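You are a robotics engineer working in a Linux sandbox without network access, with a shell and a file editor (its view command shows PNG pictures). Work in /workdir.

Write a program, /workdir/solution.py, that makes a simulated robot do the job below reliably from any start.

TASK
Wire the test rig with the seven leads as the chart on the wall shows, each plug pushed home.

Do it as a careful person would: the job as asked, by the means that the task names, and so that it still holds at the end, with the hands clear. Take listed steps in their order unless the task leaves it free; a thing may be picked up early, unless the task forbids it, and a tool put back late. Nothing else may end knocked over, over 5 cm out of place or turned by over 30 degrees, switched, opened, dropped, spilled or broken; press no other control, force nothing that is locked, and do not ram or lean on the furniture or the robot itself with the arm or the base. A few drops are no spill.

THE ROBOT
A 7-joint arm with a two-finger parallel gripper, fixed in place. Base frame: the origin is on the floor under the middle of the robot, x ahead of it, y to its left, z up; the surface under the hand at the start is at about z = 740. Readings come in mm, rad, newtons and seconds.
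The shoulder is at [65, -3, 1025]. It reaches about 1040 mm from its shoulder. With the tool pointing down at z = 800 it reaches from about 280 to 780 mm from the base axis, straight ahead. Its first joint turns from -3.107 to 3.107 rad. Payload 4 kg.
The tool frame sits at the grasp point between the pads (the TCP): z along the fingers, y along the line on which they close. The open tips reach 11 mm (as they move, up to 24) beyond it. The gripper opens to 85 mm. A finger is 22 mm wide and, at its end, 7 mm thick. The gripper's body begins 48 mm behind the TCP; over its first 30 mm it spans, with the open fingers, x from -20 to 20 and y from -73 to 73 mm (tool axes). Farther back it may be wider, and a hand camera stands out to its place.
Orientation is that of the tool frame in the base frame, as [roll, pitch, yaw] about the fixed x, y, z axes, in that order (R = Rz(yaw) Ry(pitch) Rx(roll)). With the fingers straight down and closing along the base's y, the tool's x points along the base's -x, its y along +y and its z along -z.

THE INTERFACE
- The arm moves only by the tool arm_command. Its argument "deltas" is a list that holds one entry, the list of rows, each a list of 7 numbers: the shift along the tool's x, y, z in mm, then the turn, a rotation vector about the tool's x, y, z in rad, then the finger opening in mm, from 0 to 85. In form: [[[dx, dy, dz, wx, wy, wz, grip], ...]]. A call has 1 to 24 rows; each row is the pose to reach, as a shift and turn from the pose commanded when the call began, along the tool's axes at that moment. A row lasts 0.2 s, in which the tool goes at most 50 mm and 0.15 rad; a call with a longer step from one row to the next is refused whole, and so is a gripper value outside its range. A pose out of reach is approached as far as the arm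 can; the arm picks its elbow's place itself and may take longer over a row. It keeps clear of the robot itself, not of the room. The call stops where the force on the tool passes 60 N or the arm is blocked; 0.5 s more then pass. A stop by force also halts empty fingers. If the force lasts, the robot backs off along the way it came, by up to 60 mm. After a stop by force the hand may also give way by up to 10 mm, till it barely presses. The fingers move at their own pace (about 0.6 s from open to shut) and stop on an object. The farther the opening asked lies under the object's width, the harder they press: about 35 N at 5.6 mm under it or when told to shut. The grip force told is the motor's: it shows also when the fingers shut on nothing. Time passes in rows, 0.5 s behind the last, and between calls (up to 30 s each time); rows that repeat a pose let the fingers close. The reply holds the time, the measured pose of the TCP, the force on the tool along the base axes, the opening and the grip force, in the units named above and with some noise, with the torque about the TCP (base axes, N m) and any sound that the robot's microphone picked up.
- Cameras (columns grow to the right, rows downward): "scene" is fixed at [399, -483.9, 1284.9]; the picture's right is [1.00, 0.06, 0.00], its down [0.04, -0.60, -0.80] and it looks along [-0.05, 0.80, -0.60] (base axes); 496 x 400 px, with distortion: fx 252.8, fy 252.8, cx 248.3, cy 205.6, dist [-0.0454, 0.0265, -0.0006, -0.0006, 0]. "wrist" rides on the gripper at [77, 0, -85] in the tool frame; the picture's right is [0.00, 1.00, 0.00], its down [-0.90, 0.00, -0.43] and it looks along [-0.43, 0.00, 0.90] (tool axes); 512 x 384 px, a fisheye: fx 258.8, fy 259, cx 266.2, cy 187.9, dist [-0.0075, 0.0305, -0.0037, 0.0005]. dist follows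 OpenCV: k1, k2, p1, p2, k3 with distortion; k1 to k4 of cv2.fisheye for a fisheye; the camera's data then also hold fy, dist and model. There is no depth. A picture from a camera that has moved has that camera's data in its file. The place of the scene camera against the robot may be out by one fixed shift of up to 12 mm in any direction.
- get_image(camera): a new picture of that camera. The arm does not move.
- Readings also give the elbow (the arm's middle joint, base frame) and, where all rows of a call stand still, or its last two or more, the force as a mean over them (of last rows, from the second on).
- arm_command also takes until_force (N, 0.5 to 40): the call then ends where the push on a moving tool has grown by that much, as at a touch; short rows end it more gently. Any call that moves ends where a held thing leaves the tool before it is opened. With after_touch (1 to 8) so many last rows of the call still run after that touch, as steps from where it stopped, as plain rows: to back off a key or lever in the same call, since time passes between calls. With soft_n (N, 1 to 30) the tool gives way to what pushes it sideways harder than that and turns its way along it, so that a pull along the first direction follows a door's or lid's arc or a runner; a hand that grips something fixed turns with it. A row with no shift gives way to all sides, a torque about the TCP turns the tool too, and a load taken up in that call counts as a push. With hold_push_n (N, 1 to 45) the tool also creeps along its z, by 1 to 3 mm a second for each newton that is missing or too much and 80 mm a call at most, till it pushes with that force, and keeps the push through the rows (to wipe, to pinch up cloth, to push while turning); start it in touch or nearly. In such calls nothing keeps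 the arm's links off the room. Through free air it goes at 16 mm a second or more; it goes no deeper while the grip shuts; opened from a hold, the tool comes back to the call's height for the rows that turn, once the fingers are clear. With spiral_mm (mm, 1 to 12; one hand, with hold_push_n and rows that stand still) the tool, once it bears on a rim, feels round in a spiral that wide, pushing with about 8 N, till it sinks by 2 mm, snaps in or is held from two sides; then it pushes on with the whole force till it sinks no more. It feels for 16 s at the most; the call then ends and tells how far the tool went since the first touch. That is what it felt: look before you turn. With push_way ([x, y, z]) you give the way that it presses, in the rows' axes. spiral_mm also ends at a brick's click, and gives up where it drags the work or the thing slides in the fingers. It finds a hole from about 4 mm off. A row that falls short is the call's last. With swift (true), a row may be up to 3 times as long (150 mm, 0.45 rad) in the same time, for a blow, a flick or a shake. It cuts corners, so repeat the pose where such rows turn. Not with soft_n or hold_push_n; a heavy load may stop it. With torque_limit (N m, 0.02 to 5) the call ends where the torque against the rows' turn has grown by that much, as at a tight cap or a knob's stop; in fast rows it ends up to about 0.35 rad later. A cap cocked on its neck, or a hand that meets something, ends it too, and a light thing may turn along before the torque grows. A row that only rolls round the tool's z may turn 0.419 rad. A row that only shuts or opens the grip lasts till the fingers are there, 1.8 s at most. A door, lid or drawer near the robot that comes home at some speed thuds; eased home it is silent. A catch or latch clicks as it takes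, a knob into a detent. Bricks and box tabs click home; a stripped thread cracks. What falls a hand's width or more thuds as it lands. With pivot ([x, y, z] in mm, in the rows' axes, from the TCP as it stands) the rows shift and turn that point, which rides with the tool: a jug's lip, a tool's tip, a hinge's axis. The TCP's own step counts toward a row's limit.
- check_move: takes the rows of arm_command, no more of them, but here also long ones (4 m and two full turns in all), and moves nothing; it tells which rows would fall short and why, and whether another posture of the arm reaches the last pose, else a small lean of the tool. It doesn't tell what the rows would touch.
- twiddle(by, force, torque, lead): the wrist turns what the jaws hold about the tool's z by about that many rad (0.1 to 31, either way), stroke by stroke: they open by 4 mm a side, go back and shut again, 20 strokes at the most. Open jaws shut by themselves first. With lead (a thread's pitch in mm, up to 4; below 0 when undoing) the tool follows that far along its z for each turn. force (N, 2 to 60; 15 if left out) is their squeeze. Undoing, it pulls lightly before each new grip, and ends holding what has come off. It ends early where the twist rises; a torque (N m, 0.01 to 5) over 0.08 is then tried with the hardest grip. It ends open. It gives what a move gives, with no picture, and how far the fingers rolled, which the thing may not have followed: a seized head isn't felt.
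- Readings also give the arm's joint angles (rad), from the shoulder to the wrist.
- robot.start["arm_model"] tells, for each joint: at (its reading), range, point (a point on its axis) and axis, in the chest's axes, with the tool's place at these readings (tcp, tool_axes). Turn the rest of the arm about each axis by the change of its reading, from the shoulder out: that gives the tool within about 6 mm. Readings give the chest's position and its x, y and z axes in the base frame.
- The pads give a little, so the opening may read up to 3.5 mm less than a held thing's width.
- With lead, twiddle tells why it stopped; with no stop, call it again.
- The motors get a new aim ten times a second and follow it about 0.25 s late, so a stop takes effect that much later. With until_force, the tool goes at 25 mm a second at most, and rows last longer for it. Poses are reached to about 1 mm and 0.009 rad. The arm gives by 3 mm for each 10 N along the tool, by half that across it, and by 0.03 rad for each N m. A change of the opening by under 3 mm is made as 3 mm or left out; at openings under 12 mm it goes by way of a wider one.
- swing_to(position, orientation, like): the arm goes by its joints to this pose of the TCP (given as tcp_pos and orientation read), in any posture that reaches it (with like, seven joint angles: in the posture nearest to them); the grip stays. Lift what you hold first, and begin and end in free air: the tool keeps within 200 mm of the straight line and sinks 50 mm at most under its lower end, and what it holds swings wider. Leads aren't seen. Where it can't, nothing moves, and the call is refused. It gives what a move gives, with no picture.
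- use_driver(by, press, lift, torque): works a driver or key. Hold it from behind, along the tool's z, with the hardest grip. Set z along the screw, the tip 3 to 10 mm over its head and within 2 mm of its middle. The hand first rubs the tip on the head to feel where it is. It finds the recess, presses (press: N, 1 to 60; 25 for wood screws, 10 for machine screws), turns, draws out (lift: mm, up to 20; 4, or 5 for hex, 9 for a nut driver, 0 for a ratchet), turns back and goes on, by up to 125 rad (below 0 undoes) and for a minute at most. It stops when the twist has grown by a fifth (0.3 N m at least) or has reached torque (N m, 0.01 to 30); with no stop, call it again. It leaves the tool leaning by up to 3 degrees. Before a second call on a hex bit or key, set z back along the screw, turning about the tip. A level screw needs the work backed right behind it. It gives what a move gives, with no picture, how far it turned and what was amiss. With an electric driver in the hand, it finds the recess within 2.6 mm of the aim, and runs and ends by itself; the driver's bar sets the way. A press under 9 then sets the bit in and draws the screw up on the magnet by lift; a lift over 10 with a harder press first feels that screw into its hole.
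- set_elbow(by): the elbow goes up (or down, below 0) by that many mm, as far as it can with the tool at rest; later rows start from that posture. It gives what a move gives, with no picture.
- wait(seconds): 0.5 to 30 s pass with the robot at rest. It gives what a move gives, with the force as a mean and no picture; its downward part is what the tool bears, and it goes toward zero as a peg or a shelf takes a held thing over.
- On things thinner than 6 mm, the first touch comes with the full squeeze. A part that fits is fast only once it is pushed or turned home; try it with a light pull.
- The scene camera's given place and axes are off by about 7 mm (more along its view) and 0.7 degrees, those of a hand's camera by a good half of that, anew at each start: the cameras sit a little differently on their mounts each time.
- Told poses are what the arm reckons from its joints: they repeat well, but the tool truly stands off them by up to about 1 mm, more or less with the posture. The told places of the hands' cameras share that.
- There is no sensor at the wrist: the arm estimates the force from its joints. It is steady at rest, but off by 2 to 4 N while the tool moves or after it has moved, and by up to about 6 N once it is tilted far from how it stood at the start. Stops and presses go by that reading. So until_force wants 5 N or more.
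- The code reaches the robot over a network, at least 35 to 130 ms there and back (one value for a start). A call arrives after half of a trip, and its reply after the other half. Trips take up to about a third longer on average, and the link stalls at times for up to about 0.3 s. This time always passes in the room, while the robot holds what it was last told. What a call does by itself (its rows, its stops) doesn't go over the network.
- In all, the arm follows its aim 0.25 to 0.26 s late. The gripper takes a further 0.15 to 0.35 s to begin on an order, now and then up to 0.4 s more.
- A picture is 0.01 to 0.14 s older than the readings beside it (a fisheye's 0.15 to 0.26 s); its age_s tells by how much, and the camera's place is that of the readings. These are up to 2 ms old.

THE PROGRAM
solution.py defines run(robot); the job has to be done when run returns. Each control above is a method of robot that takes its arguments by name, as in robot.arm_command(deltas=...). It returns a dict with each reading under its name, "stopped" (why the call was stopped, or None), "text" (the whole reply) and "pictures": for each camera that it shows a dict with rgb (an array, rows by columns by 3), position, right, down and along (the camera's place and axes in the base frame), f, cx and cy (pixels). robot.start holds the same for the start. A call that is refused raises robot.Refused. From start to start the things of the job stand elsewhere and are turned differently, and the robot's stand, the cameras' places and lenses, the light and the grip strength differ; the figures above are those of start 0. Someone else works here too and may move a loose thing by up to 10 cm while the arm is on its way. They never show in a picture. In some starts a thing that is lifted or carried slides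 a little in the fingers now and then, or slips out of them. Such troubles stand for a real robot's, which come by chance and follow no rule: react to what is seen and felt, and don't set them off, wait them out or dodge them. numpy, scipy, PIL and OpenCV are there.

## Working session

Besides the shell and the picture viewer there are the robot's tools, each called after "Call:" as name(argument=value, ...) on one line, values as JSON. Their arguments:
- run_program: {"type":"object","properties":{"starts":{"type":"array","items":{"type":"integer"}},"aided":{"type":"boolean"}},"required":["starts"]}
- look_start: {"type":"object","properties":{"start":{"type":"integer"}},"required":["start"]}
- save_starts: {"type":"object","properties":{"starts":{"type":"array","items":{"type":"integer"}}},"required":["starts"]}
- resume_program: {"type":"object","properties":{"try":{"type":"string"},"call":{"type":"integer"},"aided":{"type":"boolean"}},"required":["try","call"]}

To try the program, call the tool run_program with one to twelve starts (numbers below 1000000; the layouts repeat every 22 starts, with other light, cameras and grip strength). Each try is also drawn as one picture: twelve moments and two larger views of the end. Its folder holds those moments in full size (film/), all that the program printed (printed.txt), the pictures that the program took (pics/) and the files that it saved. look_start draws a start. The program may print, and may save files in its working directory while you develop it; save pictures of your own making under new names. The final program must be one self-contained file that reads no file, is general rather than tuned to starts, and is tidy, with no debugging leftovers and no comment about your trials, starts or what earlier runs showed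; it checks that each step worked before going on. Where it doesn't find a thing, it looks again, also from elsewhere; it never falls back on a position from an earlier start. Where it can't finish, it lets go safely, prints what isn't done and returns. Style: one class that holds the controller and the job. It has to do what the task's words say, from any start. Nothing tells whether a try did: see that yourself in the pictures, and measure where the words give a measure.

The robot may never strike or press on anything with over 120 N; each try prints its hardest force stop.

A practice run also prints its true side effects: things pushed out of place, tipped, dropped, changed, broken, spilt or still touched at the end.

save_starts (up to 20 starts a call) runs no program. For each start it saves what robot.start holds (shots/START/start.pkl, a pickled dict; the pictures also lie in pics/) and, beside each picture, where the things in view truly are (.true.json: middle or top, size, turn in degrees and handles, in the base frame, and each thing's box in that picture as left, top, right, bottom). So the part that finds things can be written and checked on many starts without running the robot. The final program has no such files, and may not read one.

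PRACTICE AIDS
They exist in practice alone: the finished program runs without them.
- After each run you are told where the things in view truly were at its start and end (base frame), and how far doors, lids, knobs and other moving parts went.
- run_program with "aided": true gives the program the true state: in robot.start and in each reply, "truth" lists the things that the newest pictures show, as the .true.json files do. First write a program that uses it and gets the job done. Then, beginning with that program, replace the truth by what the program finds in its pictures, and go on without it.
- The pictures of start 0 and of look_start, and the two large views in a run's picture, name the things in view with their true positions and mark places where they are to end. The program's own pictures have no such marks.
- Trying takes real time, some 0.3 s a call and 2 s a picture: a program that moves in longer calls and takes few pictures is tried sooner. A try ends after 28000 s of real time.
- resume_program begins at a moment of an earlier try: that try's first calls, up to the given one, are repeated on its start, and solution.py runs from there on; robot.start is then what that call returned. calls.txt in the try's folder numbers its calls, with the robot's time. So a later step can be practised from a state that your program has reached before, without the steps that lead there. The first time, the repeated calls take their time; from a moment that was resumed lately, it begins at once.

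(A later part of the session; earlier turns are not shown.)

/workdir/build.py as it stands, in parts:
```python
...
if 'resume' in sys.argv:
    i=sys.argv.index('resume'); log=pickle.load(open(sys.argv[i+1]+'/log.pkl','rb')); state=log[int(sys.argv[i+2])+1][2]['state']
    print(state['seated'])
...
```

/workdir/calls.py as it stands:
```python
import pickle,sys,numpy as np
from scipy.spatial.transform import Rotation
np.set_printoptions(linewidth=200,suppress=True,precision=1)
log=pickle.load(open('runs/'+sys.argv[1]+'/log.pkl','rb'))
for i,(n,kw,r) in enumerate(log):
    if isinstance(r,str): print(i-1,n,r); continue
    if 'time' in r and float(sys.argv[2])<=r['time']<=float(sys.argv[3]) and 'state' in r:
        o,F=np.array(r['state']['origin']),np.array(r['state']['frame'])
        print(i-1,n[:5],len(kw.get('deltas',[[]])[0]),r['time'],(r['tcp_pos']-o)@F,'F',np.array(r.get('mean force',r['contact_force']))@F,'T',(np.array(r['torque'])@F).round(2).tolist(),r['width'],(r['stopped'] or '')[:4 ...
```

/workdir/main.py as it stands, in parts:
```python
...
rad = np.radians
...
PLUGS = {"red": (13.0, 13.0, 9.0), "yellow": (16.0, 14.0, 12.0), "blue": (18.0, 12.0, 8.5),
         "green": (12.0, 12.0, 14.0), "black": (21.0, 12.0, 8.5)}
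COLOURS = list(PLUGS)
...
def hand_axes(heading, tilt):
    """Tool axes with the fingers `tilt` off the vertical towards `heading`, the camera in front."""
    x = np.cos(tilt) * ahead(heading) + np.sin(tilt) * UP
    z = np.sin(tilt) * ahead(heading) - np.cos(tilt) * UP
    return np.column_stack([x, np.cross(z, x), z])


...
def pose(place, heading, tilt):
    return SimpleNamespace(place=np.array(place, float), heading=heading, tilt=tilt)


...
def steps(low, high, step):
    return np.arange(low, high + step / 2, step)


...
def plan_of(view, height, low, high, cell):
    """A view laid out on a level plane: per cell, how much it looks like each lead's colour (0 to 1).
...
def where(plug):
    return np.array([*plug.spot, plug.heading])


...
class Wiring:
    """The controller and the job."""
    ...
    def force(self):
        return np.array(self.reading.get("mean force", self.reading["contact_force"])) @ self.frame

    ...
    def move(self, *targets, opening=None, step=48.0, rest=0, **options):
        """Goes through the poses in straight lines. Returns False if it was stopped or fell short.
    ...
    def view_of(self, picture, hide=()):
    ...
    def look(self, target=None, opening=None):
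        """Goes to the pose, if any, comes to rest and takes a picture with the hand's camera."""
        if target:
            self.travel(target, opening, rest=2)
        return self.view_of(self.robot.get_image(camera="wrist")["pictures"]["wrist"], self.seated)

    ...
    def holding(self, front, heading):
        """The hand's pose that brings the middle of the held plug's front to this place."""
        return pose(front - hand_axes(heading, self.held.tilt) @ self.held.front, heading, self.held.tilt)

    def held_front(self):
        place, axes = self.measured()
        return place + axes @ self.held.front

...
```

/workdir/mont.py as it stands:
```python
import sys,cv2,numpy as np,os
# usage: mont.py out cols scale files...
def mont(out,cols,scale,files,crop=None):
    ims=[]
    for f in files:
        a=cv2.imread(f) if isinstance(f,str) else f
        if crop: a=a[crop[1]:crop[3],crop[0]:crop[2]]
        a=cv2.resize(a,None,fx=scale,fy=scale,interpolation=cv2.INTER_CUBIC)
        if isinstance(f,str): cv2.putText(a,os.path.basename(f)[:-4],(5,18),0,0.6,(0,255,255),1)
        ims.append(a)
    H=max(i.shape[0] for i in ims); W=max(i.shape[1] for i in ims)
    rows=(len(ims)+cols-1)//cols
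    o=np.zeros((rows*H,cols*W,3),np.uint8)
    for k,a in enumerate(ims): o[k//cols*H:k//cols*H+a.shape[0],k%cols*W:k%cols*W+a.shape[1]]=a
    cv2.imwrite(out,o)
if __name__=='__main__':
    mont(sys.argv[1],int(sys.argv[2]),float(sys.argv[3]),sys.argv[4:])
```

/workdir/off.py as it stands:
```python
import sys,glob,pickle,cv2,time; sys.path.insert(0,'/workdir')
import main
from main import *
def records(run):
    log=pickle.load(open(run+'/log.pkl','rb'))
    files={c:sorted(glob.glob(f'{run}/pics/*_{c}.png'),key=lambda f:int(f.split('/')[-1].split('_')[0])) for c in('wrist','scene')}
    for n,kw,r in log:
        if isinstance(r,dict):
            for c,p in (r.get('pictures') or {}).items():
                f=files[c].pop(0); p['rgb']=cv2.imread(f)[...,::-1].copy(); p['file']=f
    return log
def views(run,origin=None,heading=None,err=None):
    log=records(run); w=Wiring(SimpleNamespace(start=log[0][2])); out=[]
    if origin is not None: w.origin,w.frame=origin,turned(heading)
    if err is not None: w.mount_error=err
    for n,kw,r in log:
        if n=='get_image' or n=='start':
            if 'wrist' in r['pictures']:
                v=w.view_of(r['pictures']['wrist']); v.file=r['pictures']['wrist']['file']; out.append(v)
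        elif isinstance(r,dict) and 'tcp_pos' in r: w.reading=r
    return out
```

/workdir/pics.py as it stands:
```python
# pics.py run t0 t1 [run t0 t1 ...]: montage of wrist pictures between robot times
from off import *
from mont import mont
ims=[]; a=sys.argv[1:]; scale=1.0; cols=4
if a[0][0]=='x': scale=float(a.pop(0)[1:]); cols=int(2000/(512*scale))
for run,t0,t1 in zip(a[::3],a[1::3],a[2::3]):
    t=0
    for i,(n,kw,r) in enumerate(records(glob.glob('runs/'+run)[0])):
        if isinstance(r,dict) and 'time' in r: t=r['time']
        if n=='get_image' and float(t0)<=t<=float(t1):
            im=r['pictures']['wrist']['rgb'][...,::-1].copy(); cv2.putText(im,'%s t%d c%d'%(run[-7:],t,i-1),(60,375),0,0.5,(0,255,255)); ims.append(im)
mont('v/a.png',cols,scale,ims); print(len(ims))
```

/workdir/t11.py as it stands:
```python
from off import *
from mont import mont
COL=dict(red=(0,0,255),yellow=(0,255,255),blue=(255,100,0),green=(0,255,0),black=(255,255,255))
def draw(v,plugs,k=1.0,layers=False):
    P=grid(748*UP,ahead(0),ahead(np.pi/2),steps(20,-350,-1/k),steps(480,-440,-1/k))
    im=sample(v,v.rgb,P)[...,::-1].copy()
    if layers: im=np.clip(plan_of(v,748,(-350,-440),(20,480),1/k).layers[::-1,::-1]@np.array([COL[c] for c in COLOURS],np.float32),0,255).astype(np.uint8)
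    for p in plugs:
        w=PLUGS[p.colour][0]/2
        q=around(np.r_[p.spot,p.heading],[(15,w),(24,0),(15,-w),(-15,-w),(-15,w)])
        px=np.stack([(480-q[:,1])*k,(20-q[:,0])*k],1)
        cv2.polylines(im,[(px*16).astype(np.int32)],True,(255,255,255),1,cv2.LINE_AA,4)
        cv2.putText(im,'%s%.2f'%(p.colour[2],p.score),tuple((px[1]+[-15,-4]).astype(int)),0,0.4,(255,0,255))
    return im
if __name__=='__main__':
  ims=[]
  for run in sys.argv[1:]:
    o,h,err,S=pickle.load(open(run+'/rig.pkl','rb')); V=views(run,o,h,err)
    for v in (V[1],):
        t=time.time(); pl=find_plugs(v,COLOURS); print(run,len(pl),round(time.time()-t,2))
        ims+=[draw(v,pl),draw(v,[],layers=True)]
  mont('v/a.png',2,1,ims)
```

View /workdir/v/a.png

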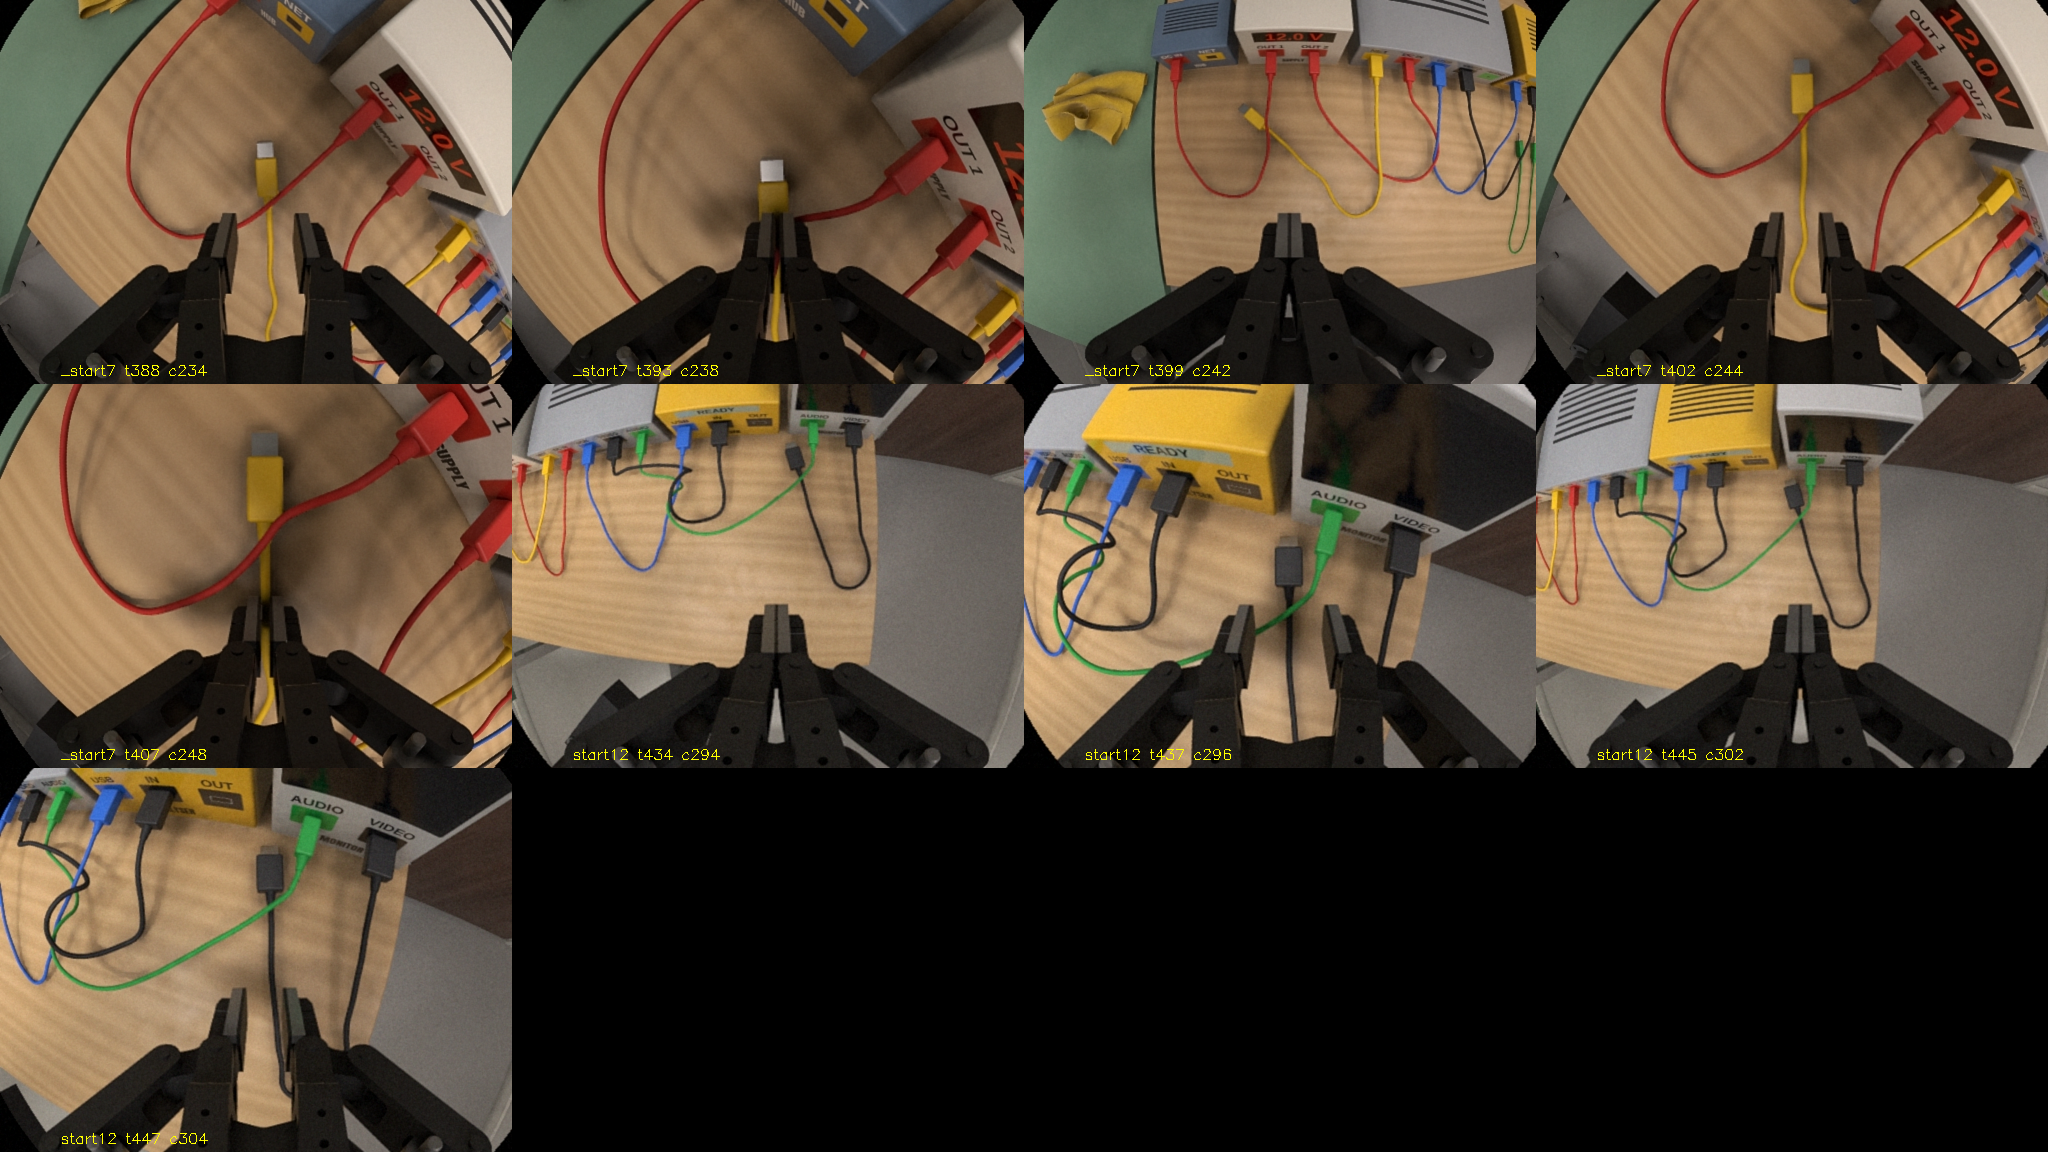

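```bash
cd /workdir && python3 calls.py 011_start7 95 112 && cat > exp1.py <<'E'
def trial(socket, offset, rise, label, **opt):
    tip = PLUGS[w.held.plug.colour][2]
    mouth = w.sockets[socket] + [-tip, *offset]
    w.move(w.holding(mouth - [6, 0, 0], 0), step=10, rest=2)
    mouth = mouth + np.clip(mouth - w.held_front(), -1.5, 1.5) * [0, 1, 1]
    idle, w.heard = w.force(), ""
    out = []; up = 0; side = 0
    for travel in np.arange(tip - 3, 32, 3.5):
        going = w.move(w.holding(mouth + [travel, side, up], 0), step=4, rest=2, **opt)
        d = w.held_front() - mouth; f = idle - w.force()
        up = rise * max(0, travel + 3.5 - max(d[0], tip - 4.5))
        out.append("%.1f/%.1f@%d,%d,%d" % (d[0], d[2], *f.round()))
        if "snap" in w.heard or not going: break
    print(label, offset, rise, " ".join(out), w.heard, w.reading["width"])
    f = []
    for back in (tip - 4, -6, -14):
        w.move(w.holding(mouth + [back, 0, 0], 0), step=4, rest=2); f.append(round((idle - w.force())[0]))
    print("   out", f, (w.held_front() - mouth).round(1))
for socket in (2,):
    for offset, rise in (((0,0),0.35),((0,1),0.35),((0,-1),0.35),((1,0),0.35),((-1,0),0.35),((0,0),0.0),((0,2),0.35),((0,-2),0.35)):
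        trial(socket, offset, rise, "s%d" % socket)
    w.move(w.holding(w.sockets[socket] + [-34, 0, 20], 0), step=10, rest=2); w.look()
E
python3 - <<'E'
s=open('/workdir/exp1.py').read()
pre='''w.at = pose(w.at.place, 0.0, rad(15)); w.aim_axes = hand_axes(0.0, rad(15))
w.held = SimpleNamespace(plug=SimpleNamespace(colour="red"), tilt=rad(15), front=np.array(FRONT))
w.at = w.holding(w.sockets[2] + [-34, 0, 20], 0); w.aim_place = w.at.place
'''
import re
fr=re.search(r'gripped \S+ \S+ \[(.*)\]',open('/workdir/runs/011_start7/printed.txt').read())[1].split()
open('/workdir/exp1.py','w').write(pre.replace('FRONT',str([float(x) for x in fr]))+s)
E
head -3 exp1.py
```

```text
37 arm_c 8 95.3 [-203.3 -270.2  978.6] F [ 0.7 -1.1 -1. ] T [-0.07, 0.24, -0.06] 0.0  
39 arm_c 14 101.0 [-42.9 248.2 839.1] F [ 1.   0.4 -0.9] T [-0.15, 0.13, -0.11] 26.6  
41 arm_c 3 102.4 [-32.2 253.9 786.5] F [-0.6 -0.8  1.1] T [-0.09, 0.17, -0.01] 26.6  
42 arm_c 1 103.6 [-28.4 256.4 771.6] F [ 0.8  0.6 -0.2] T [-0.25, 0.07, 0.0] 26.6  
43 arm_c 4 105.4 [-28.4 256.2 771.5] F [ 0.9  0.1 -0.4] T [-0.0, 0.15, -0.02] 13.3  
45 arm_c 4 106.9 [-44.7 248.7 831.7] F [-0.1 -0.1 -1.3] T [0.03, -0.11, -0.16] 13.3  
46 arm_c 6 108.8 [-55.4 237.6 825.2] F [-0.7 -1.  -1.6] T [0.24, 0.0, 0.02] 12.9  
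48 arm_c 5 110.5 [-35.8 237.3 804.6] F [-0.1 -0.3  0.2] T [-0.01, 0.24, -0.02] 12.9  
w.at = pose(w.at.place, 0.0, rad(15)); w.aim_axes = hand_axes(0.0, rad(15))
w.held = SimpleNamespace(plug=SimpleNamespace(colour="red"), tilt=rad(15), front=np.array([13.9, -0.0, 29.6]))
w.at = w.holding(w.sockets[2] + [-34, 0, 20], 0); w.aim_place = w.at.place
```

```bash
cd /workdir && python3 build.py resume runs/011_start7 46 act exp1.py
```

```text
[]
```

Call:
resume_program(try="runs/011_start7", call=46)

```text
start 7: the program ran to its end; ended at 242 s after 98 calls; force stops 0; side effects: rig power lead0 b is still touched; picture: runs/012_start7/film.png
truly, at the start (base frame, mm): red power lead middle [453.0, 166.0, 745.0]; red power plug middle [541.0, 239.0, 746.0], turned -64.0 degrees; red power plug middle [562.0, 196.0, 746.0], turned -64.0 degrees; yellow network lead middle [359.0, 223.0, 743.0]; yellow network plug middle [471.0, 190.0, 747.0], turned -118.0 degrees; yellow network plug middle [449.0, 148.0, 747.0], turned -118.0 degrees; red power lead middle [426.0, -11.0, 748.0]; red power plug middle [528.0, 46.0, 746.0], turned -82.0 degrees; red power plug middle [534.0, -2.0, 746.0], turned -82.0 degrees; blue usb lead middle [360.0, 36.0, 743.0]; blue usb plug middle [465.0, -11.0, 746.0], turned -126.0 degrees; blue usb plug middle [437.0, -49.0, 746.0], turned -126.0 degrees; black video lead middle [393.0, -211.0, 743.0]; black video plug middle [496.0, -162.0, 746.0], turned -76.0 degrees; black video plug middle [510.0, -207.0, 746.0], turned -76.0 degrees; green audio lead middle [367.0, -282.0, 742.0]
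truly, at the end (base frame, mm): red power lead middle [448.0, 164.0, 762.0]; red power plug middle [541.0, 239.0, 746.0], turned -65.0 degrees; red power plug middle [545.0, 189.0, 807.0], turned -65.0 degrees; yellow network lead middle [358.0, 223.0, 743.0]; yellow network plug middle [471.0, 190.0, 747.0], turned -118.0 degrees; yellow network plug middle [448.0, 149.0, 747.0], turned -117.0 degrees; red power lead middle [426.0, -11.0, 748.0]; red power plug middle [528.0, 46.0, 746.0], turned -82.0 degrees; red power plug middle [534.0, -2.0, 746.0], turned -82.0 degrees; blue usb lead middle [360.0, 36.0, 743.0]; blue usb plug middle [465.0, -11.0, 746.0], turned -126.0 degrees; blue usb plug middle [437.0, -49.0, 746.0], turned -126.0 degrees; black video lead middle [393.0, -211.0, 743.0]; black video plug middle [496.0, -162.0, 746.0], turned -76.0 degrees; black video plug middle [510.0, -207.0, 746.0], turned -76.0 degrees; green audio lead middle [367.0, -282.0, 742.0]
s2 (0, 0) 0.35 0.4/4.6@19,3,-5 0.4/4.6@23,5,-4 6.3/6.2@17,0,-2 6.3/6.2@23,2,-3 6.4/6.2@28,4,-3 6.5/6.0@30,7,-3 6.5/6.1@30,9,-2 6.4/6.3@32,12,-2  13.3
   out [5, 1, -3] [-5.6 24.6  7.2]
s2 (0, 1) 0.35 0.5/4.4@17,3,-4 6.4/5.7@16,0,-1 6.5/5.6@19,1,-1 6.5/5.5@24,4,-1 6.5/5.6@30,6,-2 6.4/5.4@31,8,0 6.4/5.4@33,10,0 6.5/5.5@34,12,0  13.3
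   out [7, 2, -1] [-5.6 25.2  6.9]
s2 (0, -1) 0.35 0.8/4.4@18,3,-4 6.4/5.9@14,-1,-3 6.4/5.8@18,1,-3 6.4/5.8@24,3,-3 6.5/5.8@30,5,-4 6.4/5.9@32,8,-4 6.4/5.9@33,11,-4 6.7/6.2@34,14,-1  13.3
   out [5, 3, 1] [-5.9 25.2  7.1]
s2 (1, 0) 0.35 6.8/6.2@7,-6,-1 6.8/6.0@13,-3,-2 6.9/6.0@19,-1,-1 6.9/6.0@24,2,-1 6.8/5.8@30,4,-1 6.8/5.8@34,6,-1 6.8/6.0@35,8,-1 6.8/6.0@36,11,-2  13.3
   out [7, 2, 1] [-5.9 24.9  6.9]
s2 (-1, 0) 0.35 0.9/4.6@16,3,-5 1.0/4.5@21,5,-5 6.7/5.4@21,2,-1 6.7/5.3@23,1,1 6.8/5.3@29,3,0 6.7/5.3@31,6,0 6.8/5.4@32,9,0 6.9/5.6@33,12,1  13.3
   out [6, 0, -2] [-4.9 25.1  6.7]
s2 (0, 0) 0.0 6.8/6.0@10,-2,-2 6.8/6.0@12,-2,-2 6.9/5.9@20,2,-5 6.8/5.7@25,4,-7 6.9/5.1@32,6,-10 7.0/4.7@35,8,-11 6.8/4.3@35,10,-10 6.7/4.2@37,13,-12  13.3
   out [6, 2, -1] [-5.1 25.1  7.1]
s2 (0, 2) 0.35 1.1/4.5@18,3,-4 1.1/3.9@22,5,-5 1.1/4.1@26,6,-4 7.0/5.7@24,3,-2 7.0/5.8@29,4,-5 7.0/5.8@32,6,-5 7.0/5.9@33,9,-5 7.2/5.8@34,11,-4  13.3
   out [5, 1, 0] [-5.7 25.3  7.1]
s2 (0, -2) 0.35 6.9/5.1@13,-2,-1 7.2/5.1@14,-3,0 7.2/5.1@20,-1,-1 7.3/5.1@24,1,0 7.0/5.2@31,4,-1 7.0/5.1@34,6,-1 7.0/5.2@35,9,-1 7.2/5.1@36,11,-2  13.3
   out [7, 4, 1] [-5.  25.1  6.8]
```

```bash
cd /workdir && sed -i 's/print(i-1,/print(i,/g' calls.py && sed -i 's/t,i-1)/t,i)/' pics.py && sed -i 's/int(sys.argv\[i+2\])+1/int(sys.argv[i+2])/' build.py && python3 calls.py 011_start7 106 111 && sed -n 46,49p runs/011_start7/calls.txt && python3 build.py resume runs/011_start7 47 act exp1.py
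```

```text
46 arm_c 4 106.9 [-44.7 248.7 831.7] F [-0.1 -0.1 -1.3] T [0.03, -0.11, -0.16] 13.3  
47 arm_c 6 108.8 [-55.4 237.6 825.2] F [-0.7 -1.  -1.6] T [0.24, 0.0, 0.02] 12.9  
49 arm_c 5 110.5 [-35.8 237.3 804.6] F [-0.1 -0.3  0.2] T [-0.01, 0.24, -0.02] 12.9  
46 106.9 s arm_command
47 108.8 s arm_command
48 108.9 s get_image
49 110.5 s arm_command
[]
```

Call:
resume_program(try="runs/011_start7", call=47)

```text
start 7: the program ran to its end; ended at 202 s after 67 calls; force stops 0; side effects: rig power lead0 b is still touched; picture: runs/013_start7/film.png
truly, at the start (base frame, mm): red power lead middle [453.0, 166.0, 745.0]; red power plug middle [541.0, 239.0, 746.0], turned -64.0 degrees; red power plug middle [562.0, 196.0, 746.0], turned -64.0 degrees; yellow network lead middle [359.0, 223.0, 743.0]; yellow network plug middle [471.0, 190.0, 747.0], turned -118.0 degrees; yellow network plug middle [449.0, 148.0, 747.0], turned -118.0 degrees; red power lead middle [426.0, -11.0, 748.0]; red power plug middle [528.0, 46.0, 746.0], turned -82.0 degrees; red power plug middle [534.0, -2.0, 746.0], turned -82.0 degrees; blue usb lead middle [360.0, 36.0, 743.0]; blue usb plug middle [465.0, -11.0, 746.0], turned -126.0 degrees; blue usb plug middle [437.0, -49.0, 746.0], turned -126.0 degrees; black video lead middle [393.0, -211.0, 743.0]; black video plug middle [496.0, -162.0, 746.0], turned -76.0 degrees; black video plug middle [510.0, -207.0, 746.0], turned -76.0 degrees; green audio lead middle [367.0, -282.0, 742.0]
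truly, at the end (base frame, mm): red power lead middle [432.0, 183.0, 761.0]; red power plug middle [541.0, 240.0, 746.0], turned -73.0 degrees; red power plug middle [536.0, 175.0, 800.0], turned -90.0 degrees; yellow network lead middle [358.0, 223.0, 743.0]; yellow network plug middle [471.0, 190.0, 747.0], turned -118.0 degrees; yellow network plug middle [448.0, 149.0, 747.0], turned -117.0 degrees; red power lead middle [426.0, -11.0, 748.0]; red power plug middle [528.0, 46.0, 746.0], turned -82.0 degrees; red power plug middle [534.0, -2.0, 746.0], turned -82.0 degrees; blue usb lead middle [360.0, 36.0, 743.0]; blue usb plug middle [465.0, -11.0, 746.0], turned -126.0 degrees; blue usb plug middle [437.0, -49.0, 746.0], turned -126.0 degrees; black video lead middle [393.0, -211.0, 743.0]; black video plug middle [496.0, -162.0, 746.0], turned -76.0 degrees; black video plug middle [510.0, -207.0, 746.0], turned -76.0 degrees; green audio lead middle [367.0, -282.0, 742.0]
s2 (0, 0) 0.35 1.3/-0.5@7,-1,-1 3.6/0.1@10,-1,-2 4.7/0.5@13,-1,-2 8.3/0.3@11,-1,1 heard: snap 12.9
   out [-6, -2, -1] [-14.5   0.3  -0.1]
s2 (0, 1) 0.35 2.7/-1.0@5,1,-1 3.3/-0.7@8,1,0 4.5/-0.6@13,1,0 8.2/-0.7@10,2,2 heard: snap 12.9
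   out [-8, 0, -1] [-14.1   0.2   0.2]
s2 (0, -1) 0.35 0.8/0.1@9,0,-6 0.8/0.2@13,3,-7 4.9/1.5@14,3,-5 9.0/1.5@11,2,-3 heard: snap 12.9
   out [-5, 0, 0] [-13.7  -0.    0.4]
s2 (1, 0) 0.35 1.1/-0.2@10,0,-5 3.9/0.5@11,2,-3 4.8/0.7@14,2,-3 8.9/0.6@12,2,0 heard: snap 12.9
   out [-7, 1, -1] [-13.9  -0.1  -0. ]
s2 (-1, 0) 0.35 1.7/-0.4@9,0,-3 3.6/0.1@10,1,-3 4.7/0.1@13,1,-2 8.3/0.2@12,1,0 heard: snap 12.9
   out [-4, -1, 0] [-13.8  -0.1   0.6]
s2 (0, 0) 0.0 1.4/-0.3@6,1,-2 1.6/-0.2@13,2,-6 1.5/-0.2@19,2,-8 9.2/0.1@15,3,-5 heard: snap 12.9
   out [-5, -4, -2] [-13.2  -0.3  -0.1]
s2 (0, 2) 0.35 2.2/-1.2@6,1,1 3.8/-1.6@9,2,2 4.3/-1.6@12,2,4 5.2/-1.7@15,2,4 9.1/-1.9@14,2,5 heard: snap 12.9
   out [-6, -1, -1] [-13.9   0.2   0.5]
s2 (0, -2) 0.35 0.8/0.1@9,-1,-3 4.2/1.4@10,0,-2 4.9/1.5@12,0,0 8.5/1.7@11,0,1 heard: snap 12.9
   out [-5, -1, -1] [-13.7   0.4   0.3]
```

```bash
cd /workdir && cat >> off.py <<'E'

def sviews(run):
    """views of a recorded run in the final rig frame, with time, call and seated set"""
    log=records(run); st=[r['state'] for n,kw,r in log if isinstance(r,dict) and 'state' in r][-1]
    w=Wiring(SimpleNamespace(start=log[0][2])); out=[]
    w.origin,w.frame,w.mount_error=np.array(st['origin']),np.array(st['frame']),np.array(st['mount_error'])
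    for i,(n,kw,r) in enumerate(log):
        if n=='get_image':
            v=w.view_of(r['pictures']['wrist'],r['state']['seated']); v.call=i; v.t=w.reading['time']; v.seated=r['state']['seated']; v.sockets=np.array(st['sockets']); out.append(v)
        elif isinstance(r,dict) and 'tcp_pos' in r: w.reading=r
    return out
E
cat > t19.py <<'E'
from t11 import *
np.set_printoptions(linewidth=200,suppress=True,precision=0)
for run in ('runs/011_start0','runs/011_start7'):
  V=sviews(run)[-8:]
  for col,y0,y1 in (('red',300,380),('red',225,300),('yellow',210,330),('yellow',90,210),('blue',-70,30),('green',-330,-200)):
    vs=sorted(V,key=lambda v:abs(v.place[1]-(y0+y1)/2))[:4]
    zs=steps(742,790,2); S=[]
    for z in zs:
        P=[plan_of(v,z,(-200,y0),(-50,y1),1.0) for v in vs]
        L=np.array([np.where(p.known,p.layers[...,COLOURS.index(col)],0.5) for p in P])
        S.append(L.prod(0).max(1))
    S=ndimage.uniform_filter1d(np.array(S),7,axis=1)
    print(col,y0,(zs[S.argmax(0)]-740)[::-15])
E
python3 t19.py; python3 pics.py 011_start0 604 615 011_start0 666 682 011_start0 205 205.9 011_start0 209 228
```

```text
red 300 [38. 36. 32. 28. 24. 20. 16. 12.  8.  4.  2.]
red 225 [40. 36. 32. 28. 24. 22. 18. 14. 10.  6.  2.]
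yellow 210 [34. 34. 28. 24. 20. 16. 12.  6.  2.  2.  2.]
yellow 90 [38. 36. 32. 30. 24. 20. 16. 10.  4.  2.  2.]
blue -70 [38. 34. 30. 26.  2.  2. 20. 22. 20.  2.  2.]
green -330 [40. 38. 32. 28. 24. 18. 14. 10.  4.  2.  2.]
red 300 [40. 36. 34. 32. 30. 28. 22. 16. 10.  4.  2.]
red 225 [40. 32. 14. 14. 14. 16. 14. 12. 10.  4.  2.]
yellow 210 [36. 34. 32. 24. 20. 14.  8.  2.  2.  2.  2.]
yellow 90 [38. 36. 32. 30. 26. 20. 16. 10.  2.  2.  2.]
blue -70 [36. 34. 34. 30. 24. 18. 12.  6.  2.  2.  2.]
green -330 [38. 36. 34. 30. 28. 24. 20. 16. 12.  2.  2.]
10
```

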